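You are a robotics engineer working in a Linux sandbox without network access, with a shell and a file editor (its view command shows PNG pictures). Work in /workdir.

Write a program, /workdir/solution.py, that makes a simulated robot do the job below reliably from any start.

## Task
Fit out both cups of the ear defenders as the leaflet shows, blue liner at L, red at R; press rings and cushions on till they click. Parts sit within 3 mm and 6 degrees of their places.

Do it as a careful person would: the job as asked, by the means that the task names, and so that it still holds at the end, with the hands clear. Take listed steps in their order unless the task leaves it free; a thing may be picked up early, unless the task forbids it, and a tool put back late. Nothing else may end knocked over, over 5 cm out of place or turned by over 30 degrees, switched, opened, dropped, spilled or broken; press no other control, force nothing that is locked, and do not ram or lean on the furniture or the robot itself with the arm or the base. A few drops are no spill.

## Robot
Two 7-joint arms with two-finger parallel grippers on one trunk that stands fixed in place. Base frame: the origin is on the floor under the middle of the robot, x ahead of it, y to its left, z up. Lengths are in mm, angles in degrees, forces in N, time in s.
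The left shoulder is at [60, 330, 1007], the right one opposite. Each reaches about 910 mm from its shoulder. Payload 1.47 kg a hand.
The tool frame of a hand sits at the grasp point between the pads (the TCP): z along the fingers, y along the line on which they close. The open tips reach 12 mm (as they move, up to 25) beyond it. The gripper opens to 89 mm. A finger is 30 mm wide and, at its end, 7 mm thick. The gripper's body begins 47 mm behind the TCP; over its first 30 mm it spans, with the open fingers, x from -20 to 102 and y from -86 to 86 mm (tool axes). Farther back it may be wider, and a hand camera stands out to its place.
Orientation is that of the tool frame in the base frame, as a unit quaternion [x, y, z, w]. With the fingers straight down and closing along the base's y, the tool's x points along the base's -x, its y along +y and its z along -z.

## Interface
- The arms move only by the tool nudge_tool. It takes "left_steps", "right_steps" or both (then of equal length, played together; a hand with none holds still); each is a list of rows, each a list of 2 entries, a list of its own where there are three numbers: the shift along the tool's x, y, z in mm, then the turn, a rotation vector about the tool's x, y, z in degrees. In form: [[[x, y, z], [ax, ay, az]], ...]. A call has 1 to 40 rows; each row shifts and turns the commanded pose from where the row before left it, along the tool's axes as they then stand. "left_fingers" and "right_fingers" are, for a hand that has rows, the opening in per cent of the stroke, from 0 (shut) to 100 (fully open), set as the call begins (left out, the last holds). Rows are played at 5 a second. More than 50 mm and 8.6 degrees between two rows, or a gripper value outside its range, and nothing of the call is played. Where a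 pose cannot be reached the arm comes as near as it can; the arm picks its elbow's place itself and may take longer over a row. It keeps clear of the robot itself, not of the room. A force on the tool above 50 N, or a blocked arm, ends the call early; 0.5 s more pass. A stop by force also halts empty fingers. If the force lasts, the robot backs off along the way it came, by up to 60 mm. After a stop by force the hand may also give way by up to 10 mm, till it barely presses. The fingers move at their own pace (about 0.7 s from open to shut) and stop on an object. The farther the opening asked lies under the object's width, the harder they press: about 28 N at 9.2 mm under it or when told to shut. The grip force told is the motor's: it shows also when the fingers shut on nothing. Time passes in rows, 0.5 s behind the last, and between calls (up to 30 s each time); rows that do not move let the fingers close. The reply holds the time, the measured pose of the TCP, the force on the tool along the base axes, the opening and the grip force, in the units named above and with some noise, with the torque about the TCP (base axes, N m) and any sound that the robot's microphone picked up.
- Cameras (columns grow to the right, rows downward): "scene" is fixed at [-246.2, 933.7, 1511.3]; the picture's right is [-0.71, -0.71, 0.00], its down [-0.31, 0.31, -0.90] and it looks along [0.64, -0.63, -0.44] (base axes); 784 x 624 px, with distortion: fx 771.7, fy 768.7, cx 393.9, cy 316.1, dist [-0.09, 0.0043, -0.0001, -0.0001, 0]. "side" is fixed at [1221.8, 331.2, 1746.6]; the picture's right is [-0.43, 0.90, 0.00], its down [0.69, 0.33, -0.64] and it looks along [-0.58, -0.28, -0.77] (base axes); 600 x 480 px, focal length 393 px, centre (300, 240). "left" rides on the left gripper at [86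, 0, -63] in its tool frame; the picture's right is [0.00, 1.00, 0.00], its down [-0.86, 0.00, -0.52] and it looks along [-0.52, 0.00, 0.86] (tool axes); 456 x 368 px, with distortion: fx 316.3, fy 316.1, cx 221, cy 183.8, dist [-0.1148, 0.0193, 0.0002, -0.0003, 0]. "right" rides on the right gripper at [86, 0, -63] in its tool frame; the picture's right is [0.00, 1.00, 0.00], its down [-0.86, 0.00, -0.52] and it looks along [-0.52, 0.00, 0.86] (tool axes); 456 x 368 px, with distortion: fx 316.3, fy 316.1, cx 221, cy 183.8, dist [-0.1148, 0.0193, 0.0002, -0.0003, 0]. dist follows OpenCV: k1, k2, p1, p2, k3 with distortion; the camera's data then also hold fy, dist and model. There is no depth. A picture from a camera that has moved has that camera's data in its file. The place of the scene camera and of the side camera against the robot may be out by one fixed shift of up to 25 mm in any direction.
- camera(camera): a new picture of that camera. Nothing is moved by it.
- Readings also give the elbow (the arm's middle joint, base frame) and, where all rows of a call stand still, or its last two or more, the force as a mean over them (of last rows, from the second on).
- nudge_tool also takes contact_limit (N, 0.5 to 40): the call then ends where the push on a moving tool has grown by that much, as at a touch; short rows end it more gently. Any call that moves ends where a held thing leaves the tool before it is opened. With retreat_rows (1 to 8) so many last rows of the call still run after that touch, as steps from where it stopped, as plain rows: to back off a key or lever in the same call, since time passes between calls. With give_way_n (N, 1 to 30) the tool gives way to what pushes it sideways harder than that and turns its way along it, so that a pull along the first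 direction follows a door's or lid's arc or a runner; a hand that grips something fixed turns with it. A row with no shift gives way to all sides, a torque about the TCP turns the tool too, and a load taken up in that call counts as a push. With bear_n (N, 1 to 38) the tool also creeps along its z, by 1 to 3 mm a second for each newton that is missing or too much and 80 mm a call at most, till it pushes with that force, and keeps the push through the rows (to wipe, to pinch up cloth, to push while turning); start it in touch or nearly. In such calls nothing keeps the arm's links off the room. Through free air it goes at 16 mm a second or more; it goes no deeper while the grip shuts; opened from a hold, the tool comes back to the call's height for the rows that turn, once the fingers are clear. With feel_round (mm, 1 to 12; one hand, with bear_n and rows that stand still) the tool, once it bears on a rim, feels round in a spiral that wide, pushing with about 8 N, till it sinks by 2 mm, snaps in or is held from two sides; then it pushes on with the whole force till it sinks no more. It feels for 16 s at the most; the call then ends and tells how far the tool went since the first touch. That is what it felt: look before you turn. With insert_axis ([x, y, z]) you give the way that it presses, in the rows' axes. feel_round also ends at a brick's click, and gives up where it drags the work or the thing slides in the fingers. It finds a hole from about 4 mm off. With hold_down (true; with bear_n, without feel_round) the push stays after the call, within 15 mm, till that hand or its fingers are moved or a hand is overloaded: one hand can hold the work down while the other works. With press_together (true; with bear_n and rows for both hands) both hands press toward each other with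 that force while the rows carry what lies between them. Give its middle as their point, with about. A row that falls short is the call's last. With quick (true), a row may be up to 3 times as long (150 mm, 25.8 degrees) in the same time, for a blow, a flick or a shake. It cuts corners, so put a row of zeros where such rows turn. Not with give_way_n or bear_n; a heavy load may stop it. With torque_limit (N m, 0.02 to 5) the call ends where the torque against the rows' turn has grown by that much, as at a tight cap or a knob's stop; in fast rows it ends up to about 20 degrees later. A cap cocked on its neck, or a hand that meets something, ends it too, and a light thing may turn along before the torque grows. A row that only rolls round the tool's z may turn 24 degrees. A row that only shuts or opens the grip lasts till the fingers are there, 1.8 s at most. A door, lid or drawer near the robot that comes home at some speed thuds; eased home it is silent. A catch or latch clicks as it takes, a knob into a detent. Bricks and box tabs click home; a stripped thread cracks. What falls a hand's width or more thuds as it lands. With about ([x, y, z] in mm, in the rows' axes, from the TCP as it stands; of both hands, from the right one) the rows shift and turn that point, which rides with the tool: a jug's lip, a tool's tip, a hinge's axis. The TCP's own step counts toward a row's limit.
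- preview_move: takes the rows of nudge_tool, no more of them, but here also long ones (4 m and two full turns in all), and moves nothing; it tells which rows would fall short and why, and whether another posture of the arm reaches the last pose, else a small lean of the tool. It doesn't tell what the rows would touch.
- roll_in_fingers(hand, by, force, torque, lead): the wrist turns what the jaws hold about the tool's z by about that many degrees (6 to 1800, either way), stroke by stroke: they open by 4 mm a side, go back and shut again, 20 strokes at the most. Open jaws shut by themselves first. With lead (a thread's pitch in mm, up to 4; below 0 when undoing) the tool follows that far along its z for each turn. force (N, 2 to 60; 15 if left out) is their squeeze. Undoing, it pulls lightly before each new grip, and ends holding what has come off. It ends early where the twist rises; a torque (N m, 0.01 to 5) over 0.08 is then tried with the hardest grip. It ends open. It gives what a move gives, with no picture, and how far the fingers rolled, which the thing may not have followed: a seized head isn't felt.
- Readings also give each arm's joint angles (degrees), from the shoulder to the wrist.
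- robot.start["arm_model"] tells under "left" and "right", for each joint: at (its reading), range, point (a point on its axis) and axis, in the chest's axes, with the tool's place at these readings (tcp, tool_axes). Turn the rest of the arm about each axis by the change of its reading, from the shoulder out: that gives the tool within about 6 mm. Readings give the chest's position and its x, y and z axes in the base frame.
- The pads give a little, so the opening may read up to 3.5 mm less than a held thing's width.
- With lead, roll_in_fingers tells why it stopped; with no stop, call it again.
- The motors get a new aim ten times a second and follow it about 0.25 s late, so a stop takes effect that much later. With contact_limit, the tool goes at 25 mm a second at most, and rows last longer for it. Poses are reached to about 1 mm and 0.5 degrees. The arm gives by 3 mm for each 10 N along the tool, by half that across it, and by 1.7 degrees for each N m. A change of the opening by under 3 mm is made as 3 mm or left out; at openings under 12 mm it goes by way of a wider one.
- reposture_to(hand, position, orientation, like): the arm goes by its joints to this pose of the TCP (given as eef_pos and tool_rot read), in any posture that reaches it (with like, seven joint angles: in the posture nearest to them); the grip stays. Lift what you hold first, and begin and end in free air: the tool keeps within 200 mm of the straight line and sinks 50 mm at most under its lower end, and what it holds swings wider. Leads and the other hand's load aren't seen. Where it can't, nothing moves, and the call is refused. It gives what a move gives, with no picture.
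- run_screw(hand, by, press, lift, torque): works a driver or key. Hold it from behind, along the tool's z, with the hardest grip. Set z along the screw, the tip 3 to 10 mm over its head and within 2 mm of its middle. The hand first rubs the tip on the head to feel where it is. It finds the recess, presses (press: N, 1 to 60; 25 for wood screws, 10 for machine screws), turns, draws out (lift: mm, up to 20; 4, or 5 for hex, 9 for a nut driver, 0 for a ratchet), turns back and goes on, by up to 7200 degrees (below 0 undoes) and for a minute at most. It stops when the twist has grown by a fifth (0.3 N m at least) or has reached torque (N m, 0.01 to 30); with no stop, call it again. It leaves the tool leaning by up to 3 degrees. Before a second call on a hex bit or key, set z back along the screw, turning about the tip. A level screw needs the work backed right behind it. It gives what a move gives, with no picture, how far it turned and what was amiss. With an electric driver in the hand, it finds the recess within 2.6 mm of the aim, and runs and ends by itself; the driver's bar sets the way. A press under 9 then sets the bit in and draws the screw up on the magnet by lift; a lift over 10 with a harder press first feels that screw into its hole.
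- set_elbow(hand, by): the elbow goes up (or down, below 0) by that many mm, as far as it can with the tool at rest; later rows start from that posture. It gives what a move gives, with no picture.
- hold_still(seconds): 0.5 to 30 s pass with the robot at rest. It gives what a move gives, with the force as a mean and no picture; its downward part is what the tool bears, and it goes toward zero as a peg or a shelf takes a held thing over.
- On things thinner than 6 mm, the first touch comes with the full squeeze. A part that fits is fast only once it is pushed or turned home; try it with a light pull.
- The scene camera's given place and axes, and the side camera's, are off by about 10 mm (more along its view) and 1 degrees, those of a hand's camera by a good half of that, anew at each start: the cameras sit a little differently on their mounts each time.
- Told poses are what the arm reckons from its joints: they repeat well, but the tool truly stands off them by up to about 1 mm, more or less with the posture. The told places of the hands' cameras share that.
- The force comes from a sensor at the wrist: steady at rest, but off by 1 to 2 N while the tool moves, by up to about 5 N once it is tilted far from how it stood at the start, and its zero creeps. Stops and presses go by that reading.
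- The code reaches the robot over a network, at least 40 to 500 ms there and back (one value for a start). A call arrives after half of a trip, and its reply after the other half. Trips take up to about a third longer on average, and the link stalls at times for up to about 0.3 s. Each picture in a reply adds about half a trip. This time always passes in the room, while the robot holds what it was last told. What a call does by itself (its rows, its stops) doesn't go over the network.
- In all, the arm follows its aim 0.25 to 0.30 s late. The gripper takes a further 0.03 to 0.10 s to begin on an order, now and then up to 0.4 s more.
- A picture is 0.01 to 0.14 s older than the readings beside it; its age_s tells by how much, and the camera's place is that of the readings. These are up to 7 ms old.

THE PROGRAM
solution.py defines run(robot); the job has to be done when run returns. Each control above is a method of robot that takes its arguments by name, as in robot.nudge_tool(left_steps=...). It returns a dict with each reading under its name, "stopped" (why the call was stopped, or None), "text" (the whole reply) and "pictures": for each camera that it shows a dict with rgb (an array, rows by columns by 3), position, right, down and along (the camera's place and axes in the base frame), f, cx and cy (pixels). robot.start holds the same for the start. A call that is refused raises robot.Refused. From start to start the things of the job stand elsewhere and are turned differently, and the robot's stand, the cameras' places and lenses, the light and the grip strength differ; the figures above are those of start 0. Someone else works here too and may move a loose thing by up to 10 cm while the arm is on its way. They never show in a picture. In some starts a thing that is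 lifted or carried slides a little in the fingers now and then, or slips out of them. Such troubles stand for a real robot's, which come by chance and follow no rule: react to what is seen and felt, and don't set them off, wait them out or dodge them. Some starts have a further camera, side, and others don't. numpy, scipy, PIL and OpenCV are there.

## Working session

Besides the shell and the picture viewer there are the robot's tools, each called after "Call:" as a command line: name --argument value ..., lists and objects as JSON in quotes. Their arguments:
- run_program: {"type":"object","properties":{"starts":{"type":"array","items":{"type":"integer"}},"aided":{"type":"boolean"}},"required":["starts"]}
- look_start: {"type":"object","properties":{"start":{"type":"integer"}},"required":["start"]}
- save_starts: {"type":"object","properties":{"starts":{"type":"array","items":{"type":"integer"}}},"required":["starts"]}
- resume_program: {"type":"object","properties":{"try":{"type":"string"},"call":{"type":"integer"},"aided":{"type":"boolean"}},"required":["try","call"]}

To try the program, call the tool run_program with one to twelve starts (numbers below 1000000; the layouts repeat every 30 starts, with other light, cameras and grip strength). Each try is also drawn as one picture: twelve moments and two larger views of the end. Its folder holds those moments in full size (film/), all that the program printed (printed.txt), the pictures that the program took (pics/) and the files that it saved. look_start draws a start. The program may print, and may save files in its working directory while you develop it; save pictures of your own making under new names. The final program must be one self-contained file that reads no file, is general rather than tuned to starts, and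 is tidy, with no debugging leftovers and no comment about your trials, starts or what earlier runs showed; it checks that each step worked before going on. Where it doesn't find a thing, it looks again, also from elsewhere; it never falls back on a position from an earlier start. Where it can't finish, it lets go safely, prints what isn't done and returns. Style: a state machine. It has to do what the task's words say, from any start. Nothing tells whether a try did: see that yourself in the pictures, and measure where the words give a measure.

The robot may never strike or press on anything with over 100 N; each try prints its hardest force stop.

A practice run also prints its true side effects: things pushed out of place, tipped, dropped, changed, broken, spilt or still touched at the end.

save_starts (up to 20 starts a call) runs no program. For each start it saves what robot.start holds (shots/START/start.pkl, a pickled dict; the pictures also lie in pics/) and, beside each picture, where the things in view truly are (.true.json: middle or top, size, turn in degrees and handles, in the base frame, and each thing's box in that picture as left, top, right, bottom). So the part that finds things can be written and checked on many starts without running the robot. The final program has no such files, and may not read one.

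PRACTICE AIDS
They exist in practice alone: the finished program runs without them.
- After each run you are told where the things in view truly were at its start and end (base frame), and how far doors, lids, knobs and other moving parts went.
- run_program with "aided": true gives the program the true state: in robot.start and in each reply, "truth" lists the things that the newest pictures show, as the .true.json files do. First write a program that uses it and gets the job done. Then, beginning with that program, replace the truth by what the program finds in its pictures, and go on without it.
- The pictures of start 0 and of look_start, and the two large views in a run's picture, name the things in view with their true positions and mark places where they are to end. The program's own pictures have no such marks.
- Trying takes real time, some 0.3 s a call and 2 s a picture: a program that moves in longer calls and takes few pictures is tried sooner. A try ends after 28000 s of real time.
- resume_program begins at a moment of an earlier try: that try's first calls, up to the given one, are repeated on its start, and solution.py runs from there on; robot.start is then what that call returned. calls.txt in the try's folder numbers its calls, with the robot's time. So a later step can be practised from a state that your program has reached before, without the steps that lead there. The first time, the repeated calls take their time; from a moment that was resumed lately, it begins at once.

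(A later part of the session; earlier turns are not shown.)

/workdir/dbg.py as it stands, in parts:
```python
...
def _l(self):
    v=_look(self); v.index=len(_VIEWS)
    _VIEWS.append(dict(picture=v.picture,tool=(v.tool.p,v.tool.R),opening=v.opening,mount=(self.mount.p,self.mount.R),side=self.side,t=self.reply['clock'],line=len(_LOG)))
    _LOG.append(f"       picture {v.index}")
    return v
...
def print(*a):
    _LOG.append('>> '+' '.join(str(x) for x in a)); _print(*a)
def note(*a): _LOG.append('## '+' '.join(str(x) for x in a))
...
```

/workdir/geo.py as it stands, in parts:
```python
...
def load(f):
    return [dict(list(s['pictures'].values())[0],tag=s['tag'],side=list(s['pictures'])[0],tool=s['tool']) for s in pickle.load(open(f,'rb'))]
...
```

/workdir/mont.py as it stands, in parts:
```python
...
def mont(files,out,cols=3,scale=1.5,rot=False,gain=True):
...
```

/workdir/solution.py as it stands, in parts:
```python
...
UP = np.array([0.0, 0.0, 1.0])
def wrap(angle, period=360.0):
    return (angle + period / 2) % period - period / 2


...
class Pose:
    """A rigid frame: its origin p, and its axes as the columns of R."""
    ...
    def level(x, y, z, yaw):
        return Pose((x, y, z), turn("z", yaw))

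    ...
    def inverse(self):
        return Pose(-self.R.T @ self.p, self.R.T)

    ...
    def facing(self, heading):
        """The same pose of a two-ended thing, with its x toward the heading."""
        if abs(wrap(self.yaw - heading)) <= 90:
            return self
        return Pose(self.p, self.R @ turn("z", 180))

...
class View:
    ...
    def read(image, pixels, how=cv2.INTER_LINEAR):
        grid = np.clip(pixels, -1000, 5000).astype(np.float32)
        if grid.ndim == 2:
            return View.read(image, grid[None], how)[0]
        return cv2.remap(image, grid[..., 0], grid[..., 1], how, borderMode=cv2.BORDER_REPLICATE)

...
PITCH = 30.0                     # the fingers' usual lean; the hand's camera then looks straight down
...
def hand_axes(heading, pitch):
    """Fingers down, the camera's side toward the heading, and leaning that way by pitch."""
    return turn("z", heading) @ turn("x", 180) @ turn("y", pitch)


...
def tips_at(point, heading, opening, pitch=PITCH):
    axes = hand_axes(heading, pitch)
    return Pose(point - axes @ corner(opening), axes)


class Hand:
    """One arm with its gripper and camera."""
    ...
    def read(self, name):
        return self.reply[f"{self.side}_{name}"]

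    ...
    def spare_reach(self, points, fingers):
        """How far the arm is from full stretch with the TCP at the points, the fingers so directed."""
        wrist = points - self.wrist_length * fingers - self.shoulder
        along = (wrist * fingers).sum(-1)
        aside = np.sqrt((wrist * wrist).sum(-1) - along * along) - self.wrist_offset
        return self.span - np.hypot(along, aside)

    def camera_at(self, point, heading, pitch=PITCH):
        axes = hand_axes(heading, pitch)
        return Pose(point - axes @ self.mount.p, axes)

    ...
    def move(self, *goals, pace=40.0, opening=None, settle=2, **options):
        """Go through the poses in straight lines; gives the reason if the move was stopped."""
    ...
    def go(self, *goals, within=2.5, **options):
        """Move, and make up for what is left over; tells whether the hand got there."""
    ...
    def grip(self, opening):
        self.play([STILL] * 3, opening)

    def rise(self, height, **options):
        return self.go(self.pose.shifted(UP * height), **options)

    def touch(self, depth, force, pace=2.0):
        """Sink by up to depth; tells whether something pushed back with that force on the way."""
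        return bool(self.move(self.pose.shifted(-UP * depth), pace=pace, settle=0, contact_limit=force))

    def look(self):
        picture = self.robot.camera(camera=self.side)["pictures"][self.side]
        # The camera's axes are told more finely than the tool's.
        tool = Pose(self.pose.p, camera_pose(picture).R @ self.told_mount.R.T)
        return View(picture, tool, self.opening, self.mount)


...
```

```bash
cd /workdir && cat src/e_hand.py exp1.py dbg.py dev.py vw.py lg.sh reach.py
```

```text
# ---------------------------------------------------------------- moving

PITCH = 30.0                     # the fingers' usual lean; the hand's camera then looks straight down
FINGER_HALF_WIDTH = 15.0
STROKE = 88.8
STILL = [[0.0, 0.0, 0.0], [0.0, 0.0, 0.0]]


def hand_axes(heading, pitch):
    """Fingers down, the camera's side toward the heading, and leaning that way by pitch."""
    return turn("z", heading) @ turn("x", 180) @ turn("y", pitch)


def corner(opening):
    """The lowest corner of leaning fingers, midway between them, in the tool's frame."""
    return np.array([-FINGER_HALF_WIDTH, 0.0, finger_length(opening)])


def tips_at(point, heading, opening, pitch=PITCH):
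    axes = hand_axes(heading, pitch)
    return Pose(point - axes @ corner(opening), axes)


class Hand:
    """One arm with its gripper and camera."""

    def __init__(self, robot, side):
        self.robot, self.side, self.reply = robot, side, robot.start
        self.told_mount = self.pose.inverse() @ camera_pose(robot.start["pictures"][side])
        self.mount = self.told_mount
        model = robot.start["arm_model"][side]
        joints = np.array(model["point"])
        self.shoulder = joints[1] + robot.start["chest position"]
        self.span = np.linalg.norm(joints[3] - joints[1]) + np.linalg.norm(joints[4] - joints[3])
        fingers, to_tool = np.array(model["tool_axes"])[2], model["tcp"] - joints[4]
        self.wrist_length = abs(to_tool @ fingers)
        self.wrist_offset = np.linalg.norm(np.cross(to_tool, fingers))
        self.roll_sense = math.copysign(1.0, model["axis"][6][2])

    def read(self, name):
        return self.reply[f"{self.side}_{name}"]

    @property
    def pose(self):
        return Pose(self.read("eef_pos"), Rotation.from_quat(self.read("tool_rot")).as_matrix())

    @property
    def opening(self):
        return float(np.clip(self.read("opening"), 0.0, STROKE))

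    @property
    def tips(self):
        return self.pose(corner(self.opening))

    def spare_reach(self, points, fingers):
        """How far the arm is from full stretch with the TCP at the points, the fingers so directed."""
        wrist = points - self.wrist_length * fingers - self.shoulder
        along = (wrist * fingers).sum(-1)
        aside = np.sqrt((wrist * wrist).sum(-1) - along * along) - self.wrist_offset
        return self.span - np.hypot(along, aside)

    def camera_at(self, point, heading, pitch=PITCH):
        axes = hand_axes(heading, pitch)
        return Pose(point - axes @ self.mount.p, axes)

    def play(self, rows, opening=None, **options):
        order = {f"{self.side}_steps": rows, **options}
        if opening is not None:
            order[f"{self.side}_fingers"] = float(np.clip(100 * opening / STROKE, 0, 100))
        self.reply = self.robot.nudge_tool(**order)
        return self.reply["stopped"]

    def move(self, *goals, pace=40.0, opening=None, settle=2, **options):
        """Go through the poses in straight lines; gives the reason if the move was stopped."""
        rows, here = [], self.pose
        for goal in goals:
            shift, swing = goal.p - here.p, spin_of(here.R.T @ goal.R)
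            count = max(1, math.ceil(np.linalg.norm(shift) / pace), math.ceil(np.linalg.norm(swing) / 8))
            for i in range(count):
                axes = here.R @ spin(swing * i / count)
                rows.append([(axes.T @ shift / count).tolist(), (swing / count).tolist()])
            here = goal
        rows += [STILL] * settle
        for i in range(0, len(rows), 40):
            if self.play(rows[i:i + 40], opening, **options):
                break
        return self.reply["stopped"]

    def go(self, *goals, within=2.5, **options):
        """Move, and make up for what is left over; tells whether the hand got there."""
        goal = goals[-1]
        stopped = self.move(*goals, **options)
        for attempt in range(3):
            off = np.linalg.norm(self.pose.p - goal.p)
            if off <= within and np.linalg.norm(spin_of(self.pose.R.T @ goal.R)) < 0.5 + within / 2:
                return True
            if stopped or off > 12 or attempt == 2:
                return False
            stopped = self.move(goal, pace=10)

    def grip(self, opening):
        self.play([STILL] * 3, opening)

    def rise(self, height, **options):
        return self.go(self.pose.shifted(UP * height), **options)

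    def touch(self, depth, force, pace=2.0):
        """Sink by up to depth; tells whether something pushed back with that force on the way."""
        return bool(self.move(self.pose.shifted(-UP * depth), pace=pace, settle=0, contact_limit=force))

    def look(self):
        picture = self.robot.camera(camera=self.side)["pictures"][self.side]
        # The camera's axes are told more finely than the tool's.
        tool = Pose(self.pose.p, camera_pose(picture).R @ self.told_mount.R.T)
        return View(picture, tool, self.opening, self.mount)


def solve_mount(mount, sightings):
    """Where the camera truly sits on the hand, from things seen in several pictures.

    sightings holds (view, number of the thing, its pose there, its traced outline).
    Gives the mount and the share of the outlines that agree with it.
    """
    views = list(dict.fromkeys(view for view, *_ in sightings))
    first = {number: pose for _, number, pose, _ in reversed(sightings)}
    numbers = list(first)

    def misses(x):
        fixed = mount.changed(x[:6] * (6, 6, 6, 0.8, 0.8, 0.8))
        wobble = x[6:6 + 3 * len(views)].reshape(-1, 3) * 0.25
        moves = x[6 + 3 * len(views):].reshape(-1, 3) * 10
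        cameras = {view: (view.tool @ fixed).shifted(w) for view, w in zip(views, wobble)}
        poses = {n: first[n] @ Pose.level(dx, dy, 0, yaw) for n, (dx, dy, yaw) in zip(numbers, moves)}
        return fixed, [view.misses(traced, poses[n], cameras[view]) for view, n, _, traced in sightings]

    x = np.zeros(6 + 3 * len(views) + 3 * len(numbers))
    for scale in (8.0, 2.0, 0.6):
        x = least_squares(lambda x: np.r_[0.3 * soften(np.concatenate(misses(x)[1]), scale), x * min(1, 1 / scale)],
                          x, max_nfev=10).x
    fixed, left = misses(x)
    return fixed, float(np.mean([np.median(np.abs(m)) < 0.7 for m in left]))


def run(robot):
    L,R=Hand(robot,'left'),Hand(robot,'right')
    def T(name):
        return sorted([t for t in robot.camera(camera='side')['truth'] if t['name']==name and t['centre'][2]<770 and (abs(t['centre'][1])>150 or name=='ear defenders')],key=lambda t:abs(t['centre'][1]))
    def P(t,z): return Pose.level(*t['centre'][:2],z,t['yaw']+90)
    for h in (L,R):
        way=-math.copysign(1,h.read('joint angles')[6])*h.roll_sense
        home=np.array([520,math.copysign(300,h.shoulder[1]),1020.]); a=h.pose
        h.go(Pose((a.p+home)/2*[0,1,1]+[a.p[0],0,0],hand_axes(a.yaw+90*way,0)),Pose(home,hand_axes(0,PITCH)))
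    def find(v,th,g,reach=14,slack=(3,3,0,0,0,5)):
        f=v.search(th,g,(reach,reach),np.arange(-9,10,3),.8)
        if not f: return None,0
        p,q=v.fit(th,f[0][1],slack); note('find',round(f[0][0],2),round(q,2),p.p,round(p.yaw,1),round(p.tilt,1))
        return p,q
    for h,kinds in ((L,(('damper pad',PAD),('cup liner',LINER))),(R,(('clamp ring',RING),('ear cushion',CUSHION)))):
        things=[(th,P(t,754)) for nm,th in kinds for t in T(nm)]
        c=np.mean([p.p for _,p in things],0); S=[]
        for hd,pt,d,off in ((0,30,340,(0,70,0)),(0,30,300,(0,-70,0)),(50,15,230,(0,0,0)),(-50,15,230,(0,0,0)),(0,45,240,(0,0,0))):
            ax=hand_axes(hd,pt)@h.mount.R
            h.go(h.camera_at(c+off-ax[:,2]*d,hd,pt)); v=h.look()
            for n,(th,g) in enumerate(things):
                p,q=find(v,th,g,20,(3,3,5,0,0,5))
                if q>.7: S.append((v,n,Pose((*p.p[:2],754),p.R),v.trace(th,p,2)))
        h.mount,q=solve_mount(h.mount,S); d=h.told_mount.inverse()@h.mount
        note('mount',d.p,spin_of(d.R)*10,q,len(S))
        h.go(Pose([480,math.copysign(330,h.shoulder[1]),950.],hand_axes(0,PITCH)))
    def cups():
        D=T('ear defenders')[0]; F=P(D,750); return [F@Pose((53,66*k,0)) for k in (1,-1)]
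    def do(h,name,th,k,width,height,hold,top,topshape,topz,squeeze,press_open,force):
        g=P(T(name)[0],754).facing(0)
        h.go(h.camera_at(g.p+UP*175,g.yaw),opening=width+16); v=h.look(); p,q=find(v,th,g)
        pre=tips_at(p((-2,0,height+8)),p.yaw,width+16)
        h.go(pre,within=.6); h.touch(height+14,3); note('floor',h.tips[2])
        floor=h.tips[2]
        h.go(tips_at(p((-2,0,0))*[1,1,0]+UP*(floor+hold),p.yaw,width-2),within=.4); h.grip(width-squeeze)
        inhand=h.pose.inverse()@p
        h.go(h.pose.shifted(UP*60)); v=h.look()
        p2,q=find(v,th,v.tool@inhand,8,(3,3,3,2,4,3)); d=(v.tool@inhand).inverse()@p2; note('in hand',d.p,spin_of(d.R)); inhand=v.tool.inverse()@p2
        cup=cups()[k].facing(0)
        h.go(cup@Pose((-78,0,66))@inhand.inverse(),pace=30); v=h.look()
        p2,q=find(v,th,v.tool@inhand,8,(3,3,3,2,4,3)); d=(v.tool@inhand).inverse()@p2; note('in hand',d.p,spin_of(d.R)); inhand=v.tool.inverse()@p2
        c,q=find(v,topshape,cup.shifted(UP*topz)); c=Pose((*c.p[:2],750),c.R)
        h.go(c@Pose((0,0,top+4))@inhand.inverse(),within=.3,pace=20); v=h.look()
        p2,q=find(v,th,v.tool@inhand,8,(3,3,3,2,4,3)); d=c.inverse()@p2; note('over cup',d.p,spin_of(d.R))
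        h.touch(22,3,1.5); d=c.inverse()@h.pose@inhand; note('foot at',d.p,spin_of(d.R)); v=h.look()
        p2,q=find(v,th,v.tool@inhand,8,(3,3,3,2,4,3)); d=c.inverse()@p2; note('seen',d.p,spin_of(d.R))
        h.grip(width+8); h.rise(15)
        h.go(h.camera_at(c.p+UP*200,c.yaw),opening=press_open); v=h.look(); robot.camera(camera='scene')
        note([ (t['name'],t['centre'],t['yaw'],t['tilt']) for t in robot.camera(camera='side')['truth'] if apart(t['centre'],c.p)<20])
        h.go(tips_at(c((0,0,top+26)),c.yaw,press_open),within=.6)
        h.touch(55,3); note('top',h.tips[2]-750)
        for f in force:
            h.touch(16,f,1); note('pressed',f,h.tips[2]-750)
            if h.reply.get('sound') or 'click' in h.reply['text']: note(h.reply['text'][-300:])
        h.rise(40); h.go(h.camera_at(c.p+UP*200,c.yaw),opening=70); v=h.look()
        note([ (t['name'],t['centre'],t['yaw'],t['tilt']) for t in robot.camera(camera='side')['truth'] if apart(t['centre'],c.p)<20])
    do(L,'damper pad',PAD,0,56,16,7,36,CUP,0,10,0,[6])
    do(L,'damper pad',PAD,1,56,16,7,36,CUP,0,4,0,[6])
    do(L,'cup liner',LINER,0,56,10,4,36,CUP,0,10,0,[6])
    do(L,'cup liner',LINER,1,56,10,4,36,CUP,0,4,0,[6])
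    L.go(Pose([480,330,950.],hand_axes(0,PITCH)))
    do(R,'clamp ring',RING,0,64,16,6,36,CUP,0,10,44,[8,14,20,28,36])
    do(R,'clamp ring',RING,1,64,16,3,36,CUP,0,10,44,[8,14,20,28,36])
    do(R,'ear cushion',CUSHION,0,68,18,5,46,RING,30,10,44,[8,14,20,28,36])
    do(R,'ear cushion',CUSHION,1,68,18,5,46,RING,30,4,44,[8,14,20,28,36])
    R.go(Pose([480,-330,950.],hand_axes(0,PITCH)))

# ---- development logging (not part of the final program)
import pickle as _pk, time as _tm
_LOG=[]; _VIEWS=[]
np.set_printoptions(precision=1,suppress=True,linewidth=200)
_play=Hand.play; _look=Hand.look
def _p(self,rows,opening=None,**o):
    r=_play(self,rows,opening,**o); q=self.reply
    extra={k:v for k,v in q.items() if not k.startswith(('left','right','chest','stopped')) and k not in('clock','text','pictures','truth')}
    _LOG.append(f"{q['clock']:6.1f} {self.side[0]} n{len(rows)} o={opening if opening is None else round(opening,1)} {o or ''} tips {self.tips} yaw {self.pose.yaw:.0f} open {self.read('opening')} g {self.read('grasp_force')} F {self.read('contact_force')} elb {np.round(self.read('elbow')).astype(int)} j7 {self.read('joint angles')[6]:.0f} {str(r)[:110] if r else ''} {extra or ''}")
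    return r
def _l(self):
    v=_look(self); v.index=len(_VIEWS)
    _VIEWS.append(dict(picture=v.picture,tool=(v.tool.p,v.tool.R),opening=v.opening,mount=(self.mount.p,self.mount.R),side=self.side,t=self.reply['clock'],line=len(_LOG)))
    _LOG.append(f"       picture {v.index}")
    return v
Hand.play=_p; Hand.look=_l
_print=print
def print(*a):
    _LOG.append('>> '+' '.join(str(x) for x in a)); _print(*a)
def note(*a): _LOG.append('## '+' '.join(str(x) for x in a))
_run=run
def run(robot):
    t=_tm.process_time()
    try: _run(robot)
    finally:
        _LOG.append(f'cpu {_tm.process_time()-t:.0f}')
        open('log.txt','w').write('\n'.join(_LOG)+'\n'); _pk.dump(_VIEWS,open('views.pkl','wb'))
import pickle, glob, json, time
exec(''.join(open(f).read() for f in sorted(glob.glob('/workdir/src/[a-z]_*.py'))))
from mont import mont
np.set_printoptions(precision=2,suppress=True,linewidth=170)
def draw(v,items,scale=1.0):
    im=cv2.resize(v.rgb[...,::-1].astype(np.uint8),None,fx=scale,fy=scale,interpolation=cv2.INTER_CUBIC)
    c=cv2.resize(v.clear,im.shape[1::-1]); im[cv2.Canny(c,10,20)>0]=(0,120,255)
    for th,pose,txt in items:
        for u in v.pixels(pose(th.edges[:,:3])): cv2.circle(im,tuple(np.rint(((u+.5)*scale-.5)*16).astype(int)),8,(255,0,255),-1,cv2.LINE_AA,4)
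        u=v.pixels(pose.p[None])[0]*scale; cv2.putText(im,txt,(int(u[0])-30,int(u[1])),0,.45,(0,255,255),1)
    return im
from dev import *
import sys
def views(run):
    f=glob.glob(f'runs/{run}*/views.pkl')[0]; out=[]
    for i,d in enumerate(pickle.load(open(f,'rb'))):
        v=View(d['picture'],Pose(*d['tool']),d['opening'],Pose(*d['mount'])); v.d=d; v.index=i; out.append(v)
    return out
if __name__=='__main__':
    V=views(sys.argv[1]); ids=[i for i in eval(sys.argv[2]) if i<len(V)]; ims=[]
    for i in ids:
        im=V[i].rgb[...,::-1].astype(np.uint8).copy(); cv2.putText(im,str(i),(5,25),0,.9,(0,255,255),2); ims.append(im)
    mont(ims,'view/a.png',int(sys.argv[3]) if len(sys.argv)>3 else 5,float(sys.argv[4]) if len(sys.argv)>4 else .7)
#!/bin/bash
# compact log: lg.sh run from to
sed -n "${2:-1},${3:-\$}p" runs/$1*/log.txt | sed -E "s/ elb \[[^]]*\] j7 -?[0-9]+//; s/the force on the tool changed.*//; s/\{'contact_limit': ([0-9.]+)\}/cl\1/; s/stopped in row ([0-9]+) \((left|right) hand\)/STOP\1/; s/o=None//; s/ +/ /g" | cut -c1-${4:-150}
import pickle, numpy as np, json, glob
from scipy.spatial.transform import Rotation as Rot
d=pickle.load(open('shots/0/start.pkl','rb'))
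m=d['arm_model']['left']; P=np.array(m['point']); A=np.array(m['axis'])
print('shoulder-elbow',np.linalg.norm(P[3]-P[1]),'elbow-wrist',np.linalg.norm(P[4]-P[3]),'wrist->tcp',np.array(m['tcp'])-P[4])
def truth(s):
    th={}
    for f in glob.glob(f'shots/{s}/pics/*.true.json'):
        for t in json.load(open(f))['things']: th[(t['name'],tuple(t['centre']))]=t
    return list(th.values())
def need(sh,tcp,head,pitch):
    h=np.radians(head); p=np.radians(pitch)
    z=np.array([np.cos(h)*np.sin(p),np.sin(h)*np.sin(p),-np.cos(p)])
    v=np.array(tcp)-246.6*z-sh; a=v@z; r=np.linalg.norm(v-a*z)
    return np.hypot(a,r-76)
SL=np.array([60,330,1007.]); SR=np.array([60,-330,1007.])
if __name__=='__main__':
  for s in range(30):
    T=truth(s); D=[t for t in T if t['name']=='ear defenders'][0]
    y=np.radians(D['yaw']); ex=np.array([np.cos(y),np.sin(y)]); ey=np.array([-np.sin(y),np.cos(y)])
    cups=[np.array(D['centre'][:2])+ey*53+ex*k*66 for k in(-1,1)]
    out=[]
    for sh in (SL,SR):
        for c in cups:
            best=None
            for p in range(0,61,5):
                n=min(max(need(sh,[*c,z],D['yaw']+90+f,p) for z in (790,830)) for f in (0,180))
                if n<635: best=p;break
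            out.append(best)
    pk=[]
    for nm,sh in (('damper pad',SL),('clamp ring',SR)):
        for t in T:
            if t['name']==nm:
                pk.append(next((p for p in range(0,61,5) if max(need(sh,[*t['centre'][:2],z],t['yaw']+90,p) for z in (765,830))<635),None))
    print(s,D['centre'][:2],D['yaw'],'min pitch cups L-arm',out[:2],'R-arm',out[2:],'pick',pk)
```

View /workdir/start0/pics/000_scene.png

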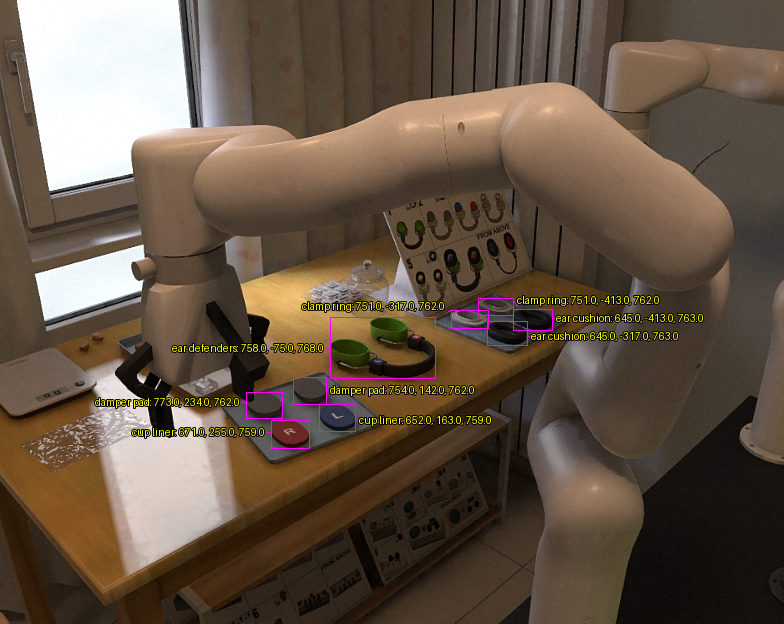

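```bash
cd /workdir && python3 vw.py 005 "list(range(0,20))" 5 0.7 && python3 reach.py | cut -c1-150
```

```text
shoulder-elbow 297.6321387216105 elbow-wrist 351.21077716949407 wrist->tcp [  59.6   47.8 -246.6]
0 [758.0, -75.0] -82.0 min pitch cups L-arm [35, None] R-arm [30, 20] pick [5, 5, 0, 0]
1 [712.0, 12.0] -82.0 min pitch cups L-arm [10, 35] R-arm [30, 15] pick [0, 0, 0, 0]
2 [690.0, 40.0] -97.0 min pitch cups L-arm [5, 15] R-arm [40, 10] pick [0, 5, 0, 0]
3 [611.0, -94.0] -104.0 min pitch cups L-arm [5, 20] R-arm [0, 0] pick [0, 0, 0, 0]
4 [665.0, -20.0] -87.0 min pitch cups L-arm [5, 25] R-arm [15, 0] pick [0, 0, 0, 0]
5 [628.0, 1.0] -93.0 min pitch cups L-arm [0, 10] R-arm [10, 0] pick [0, 0, 0, 0]
6 [588.0, 6.0] -99.0 min pitch cups L-arm [0, 0] R-arm [5, 0] pick [0, 0, 0, 0]
7 [737.0, 77.0] -103.0 min pitch cups L-arm [15, 20] R-arm [None, 30] pick [5, 5, 0, 0]
8 [702.0, 16.0] 73.0 min pitch cups L-arm [0, 0] R-arm [0, 15] pick [0, 0, 0, 0]
9 [621.0, -88.0] -99.0 min pitch cups L-arm [5, 20] R-arm [0, 0] pick [0, 0, 0, 0]
10 [694.0, 57.0] -87.0 min pitch cups L-arm [5, 20] R-arm [40, 15] pick [0, 0, 0, 0]
11 [642.0, 56.0] 85.0 min pitch cups L-arm [0, 0] R-arm [0, 0] pick [0, 0, 0, 0]
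12 [685.0, 100.0] 160.0 min pitch cups L-arm [None, 0] R-arm [20, 0] pick [0, 0, 0, 0]
13 [675.0, 45.0] 4.0 min pitch cups L-arm [0, 5] R-arm [0, None] pick [0, 0, 0, 0]
14 [709.0, -72.0] -1.0 min pitch cups L-arm [0, None] R-arm [0, None] pick [0, 5, 0, 0]
15 [712.0, 30.0] -101.0 min pitch cups L-arm [15, 25] R-arm [55, 15] pick [5, 5, 0, 0]
16 [705.0, 16.0] -102.0 min pitch cups L-arm [15, 25] R-arm [45, 10] pick [0, 0, 0, 0]
17 [708.0, 77.0] -91.0 min pitch cups L-arm [5, 20] R-arm [60, 20] pick [5, 5, 5, 0]
18 [687.0, -29.0] -86.0 min pitch cups L-arm [10, 35] R-arm [20, 5] pick [0, 5, 0, 0]
19 [635.0, -30.0] -98.0 min pitch cups L-arm [0, 15] R-arm [10, 0] pick [0, 0, 0, 0]
20 [695.0, -49.0] 14.0 min pitch cups L-arm [0, 20] R-arm [0, None] pick [0, 0, 0, 0]
21 [680.0, 58.0] -14.0 min pitch cups L-arm [0, None] R-arm [10, 50] pick [0, 0, 0, 0]
22 [681.0, 96.0] -12.0 min pitch cups L-arm [0, None] R-arm [15, None] pick [0, 0, 0, 0]
23 [656.0, 5.0] -81.0 min pitch cups L-arm [0, 20] R-arm [15, 5] pick [0, 0, 0, 0]
24 [717.0, 30.0] -104.0 min pitch cups L-arm [15, 25] R-arm [None, 15] pick [5, 0, 5, 0]
25 [640.0, 46.0] -178.0 min pitch cups L-arm [15, 0] R-arm [15, 0] pick [0, 0, 0, 0]
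26 [614.0, -34.0] 174.0 min pitch cups L-arm [25, 0] R-arm [0, 0] pick [0, 0, 0, 0]
27 [648.0, -66.0] -89.0 min pitch cups L-arm [5, 30] R-arm [5, 0] pick [0, 0, 0, 0]
28 [680.0, 55.0] 173.0 min pitch cups L-arm [None, 0] R-arm [25, 0] pick [0, 0, 0, 0]
29 [583.0, -66.0] -88.0 min pitch cups L-arm [0, 10] R-arm [0, 0] pick [0, 0, 0, 0]
```

View /workdir/view/a.png

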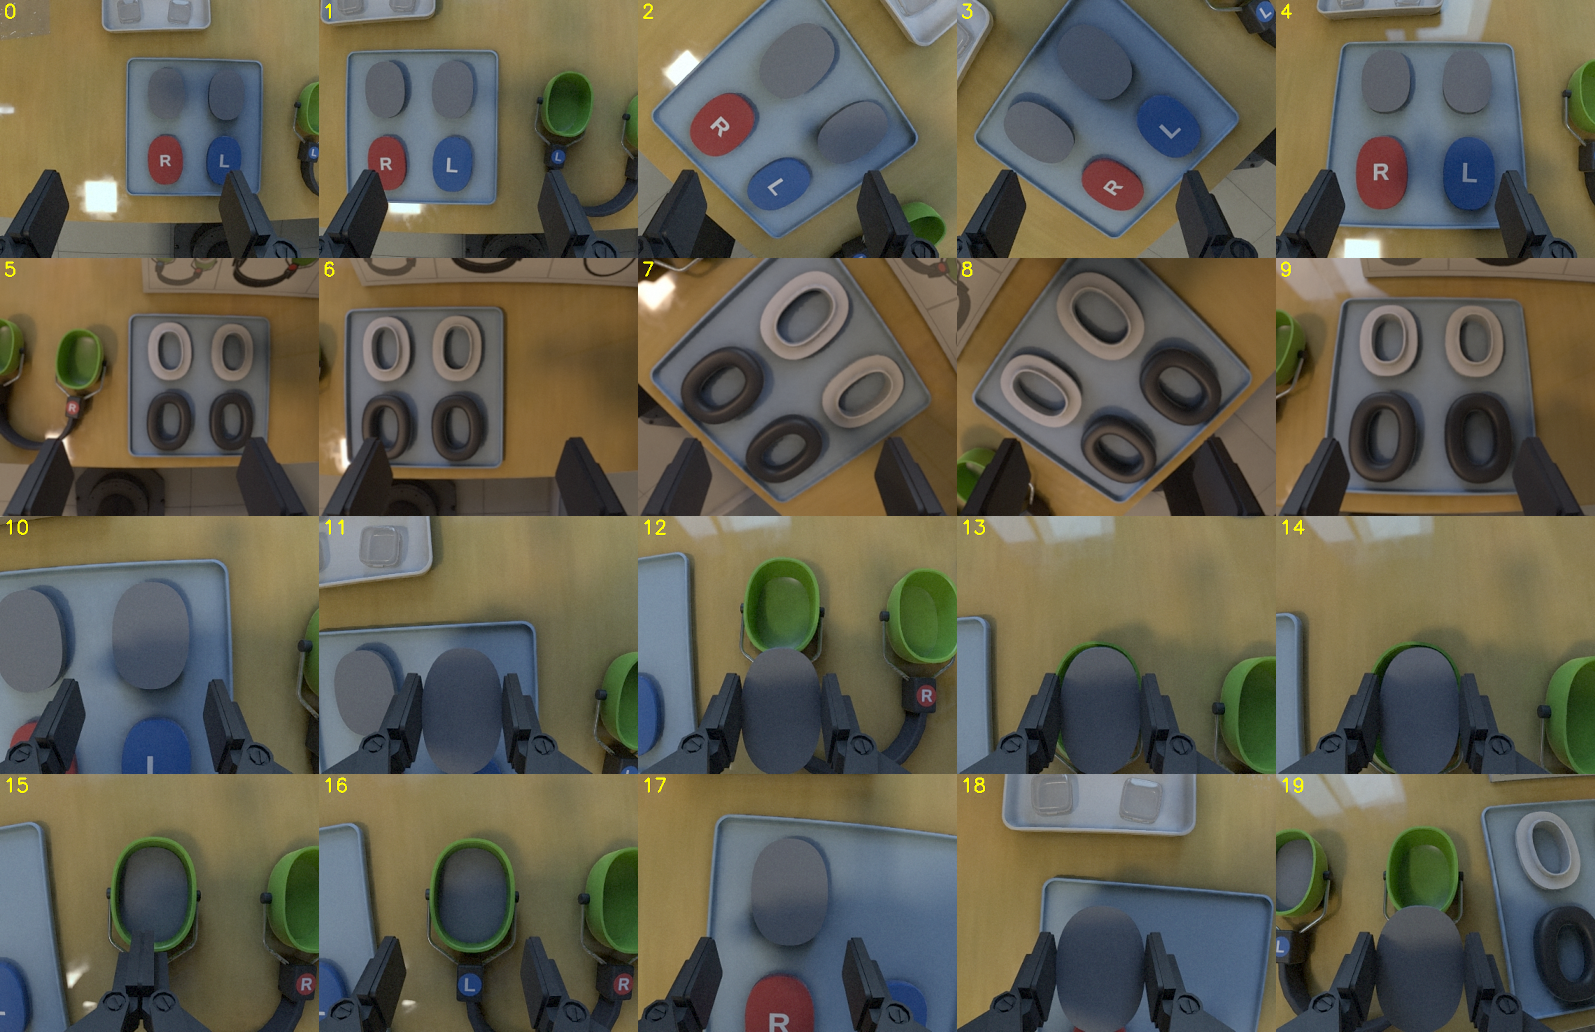

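```bash
cd /workdir && cat mont.py && ls view | head -40 && cat > t3.py <<'E'
from dev import *
ims=[]
for s in range(30):
    j=json.load(open(f'shots/{s}/pics/000_scene.true.json'))
    im=cv2.imread(f'shots/{s}/pics/000_scene.png')
    b=np.array([t['box'] for t in j['things'] if t['name'] in('ear defenders','damper pad','cup liner','clamp ring','ear cushion')])
    c=((b[:,0].min()+b[:,2].max())//2,(b[:,1].min()+b[:,3].max())//2)
    crop=cv2.getRectSubPix(im,(400,220),(float(c[0]),float(c[1])-15)); cv2.putText(crop,str(s),(5,25),0,.9,(0,255,255),2); ims.append(crop)
mont(ims,'view/a.png',5,.8)
E
python3 t3.py
```

```text
import cv2, numpy as np, sys
def mont(files,out,cols=3,scale=1.5,rot=False,gain=True):
    ims=[]
    for f in files:
        im=cv2.imread(f) if isinstance(f,str) else f
        if rot: im=im[::-1,::-1].copy()
        im=cv2.resize(im,None,fx=scale,fy=scale,interpolation=cv2.INTER_CUBIC)
        if gain: im=(255*(im/255.)**0.7).astype(np.uint8)
        if isinstance(f,str): cv2.putText(im,f.split('/')[-1][:-4],(5,18),0,.6,(0,255,255),1)
        ims.append(im)
    H=max(i.shape[0] for i in ims); W=max(i.shape[1] for i in ims)
    ims=[cv2.copyMakeBorder(i,0,H-i.shape[0],0,W-i.shape[1],0) for i in ims]
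    while len(ims)%cols: ims.append(np.zeros_like(ims[0]))
    cv2.imwrite(out,np.vstack([np.hstack(ims[i:i+cols]) for i in range(0,len(ims),cols)]))
if __name__=='__main__':
    mont(sys.argv[5:],sys.argv[1],int(sys.argv[2]),float(sys.argv[3]),sys.argv[4]=='r')
a.png
b.png
c.png
scene_0.png
scene_12.png
scene_18.png
scene_24.png
scene_6.png
side_0.png
side_12.png
side_18.png
side_24.png
side_6.png
top_0.png
top_15.png
```

View /workdir/view/a.png

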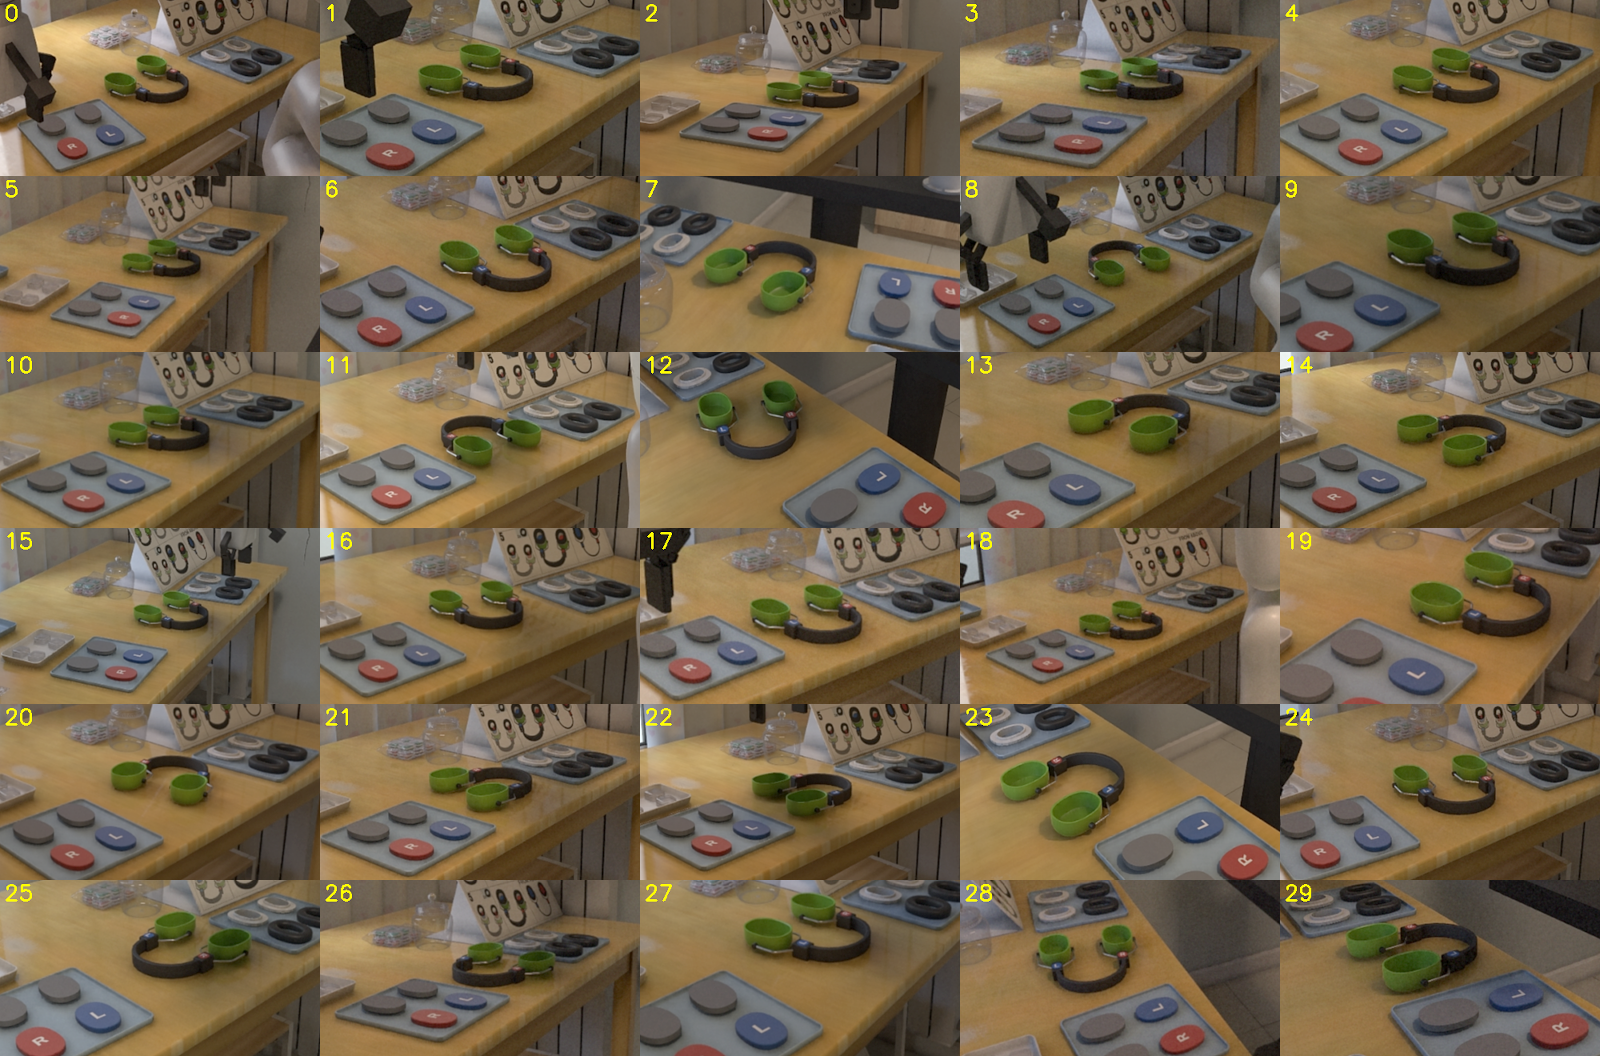

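```bash
cd /workdir && python3 - <<'E'
s=open('dbg.py').read()
s=s.replace("""def _l(self):
    v=_look(self); v.index=len(_VIEWS)
    _VIEWS.append(dict(""","""def _l(self):
    cam=self.robot.camera; got={}
    class R:
        def camera(_,**k): got.update(cam(**k)); return got
    rb=self.robot; self.robot=R()
    try: v=_look(self)
    finally: self.robot=rb
    v.index=len(_VIEWS)
    _VIEWS.append(dict(truth=got.get('truth'),told=(self.told_mount.p,self.told_mount.R),""")
open('dbg.py','w').write(s)
E
cat > exp2.py <<'E'
def run(robot):
    L,R=Hand(robot,'left'),Hand(robot,'right')
    def T(name,h):
        return [t for t in robot.camera(camera=h.side)['truth'] if t['name']==name]
    for h in (L,R):
        way=-math.copysign(1,h.read('joint angles')[6])*h.roll_sense
        home=np.array([480,math.copysign(330,h.shoulder[1]),1020.]); a=h.pose
        h.go(Pose((a.p+home)/2*[0,1,1]+[a.p[0],0,0],hand_axes(a.yaw+90*way,0)),Pose(home,hand_axes(0,PITCH)))
    D=None
    for h,s in ((R,-1),(L,1)):
        h.go(h.camera_at(np.array([670,270*s,1130.]),0)); h.look()
        tr=robot.camera(camera=h.side)['truth']
        c=np.mean([t['centre'] for t in tr if t['name'] in (('damper pad','cup liner') if s>0 else ('clamp ring','ear cushion'))],0); c[2]=760
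        for hd,pt,d,off in ((60,15,250,(0,0,0)),(45,30,180,(0,0,0)),(0,45,200,(0,0,0)),(0,30,165,(-35,0,0)),(-45,30,180,(0,0,0)),(-60,15,250,(0,0,0))):
            ax=hand_axes(hd,pt)@h.mount.R
            ok=h.go(h.camera_at(c+off-ax[:,2]*d,hd,pt)); h.look(); note(ok)
        h.go(h.camera_at(np.array([690,40*s,1110.]),0),opening=20); h.look()
        if s<0: h.go(Pose([480,330*s,980.],hand_axes(0,PITCH)))
    D=T('ear defenders',L)[0]; F=Pose.level(*D['centre'][:2],750,D['yaw']+90)@Pose((53,0,0))
    best=None
    for h in (L,R):
        for phi in (-60,-30,0,30,60):
            g=F@Pose((-80,0,0))@Pose.level(0,0,0,phi)@Pose.level(-64,0,0,90)
            g=g.facing(-15*np.sign(h.shoulder[1]))
            t=tips_at(g.p+UP*5,g.yaw,10)
            r=h.spare_reach(t.p,t.R[:,2])-abs(g.yaw)
            if best is None or r>best[0]: best=(r,h,g,phi)
    r,h,g,phi=best; note(r,h.side,phi,g.p,g.yaw)
    if h is R: L.go(Pose([480,330,980.],hand_axes(0,PITCH)))
    h.go(h.camera_at(F((-50,0,230)),g.yaw),opening=50); h.look()
    h.go(tips_at(g.p+UP*50,g.yaw,45),opening=45); h.look()
    h.touch(60,3); h.rise(3+2); h.grip(0); h.look()
    goal=Pose.level(*(F((-50,0,0))[:2]*[1,0]-[60*(F.p[0]>690),0]),750,F.yaw+np.clip(wrap(-F.yaw,180),-45,45))@Pose((50,0,0))
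    rel=F.inverse()@h.pose; steps=[]
    for k in np.linspace(0,1,6)[1:]:
        c=F((-50,0,0))*(1-k)+goal((-50,0,0))*k
        steps.append(Pose.level(*c,F.yaw+k*wrap(goal.yaw-F.yaw))@Pose((50,0,0))@rel)
    h.move(*steps,pace=10); h.look(); h.grip(45); h.rise(60)
    D=T('ear defenders',h)[0]; print('goal',goal((-53,0,0)).round(),round(goal.yaw-90),'got',D['centre'],D['yaw'])
    h.go(h.camera_at(goal((-50,0,260)),0),opening=80); h.look()
E
cat src/[a-e]_*.py exp2.py dbg.py > solution.py; python3 -c "import ast;ast.parse(open('solution.py').read())"
```

```text
(no output)
```

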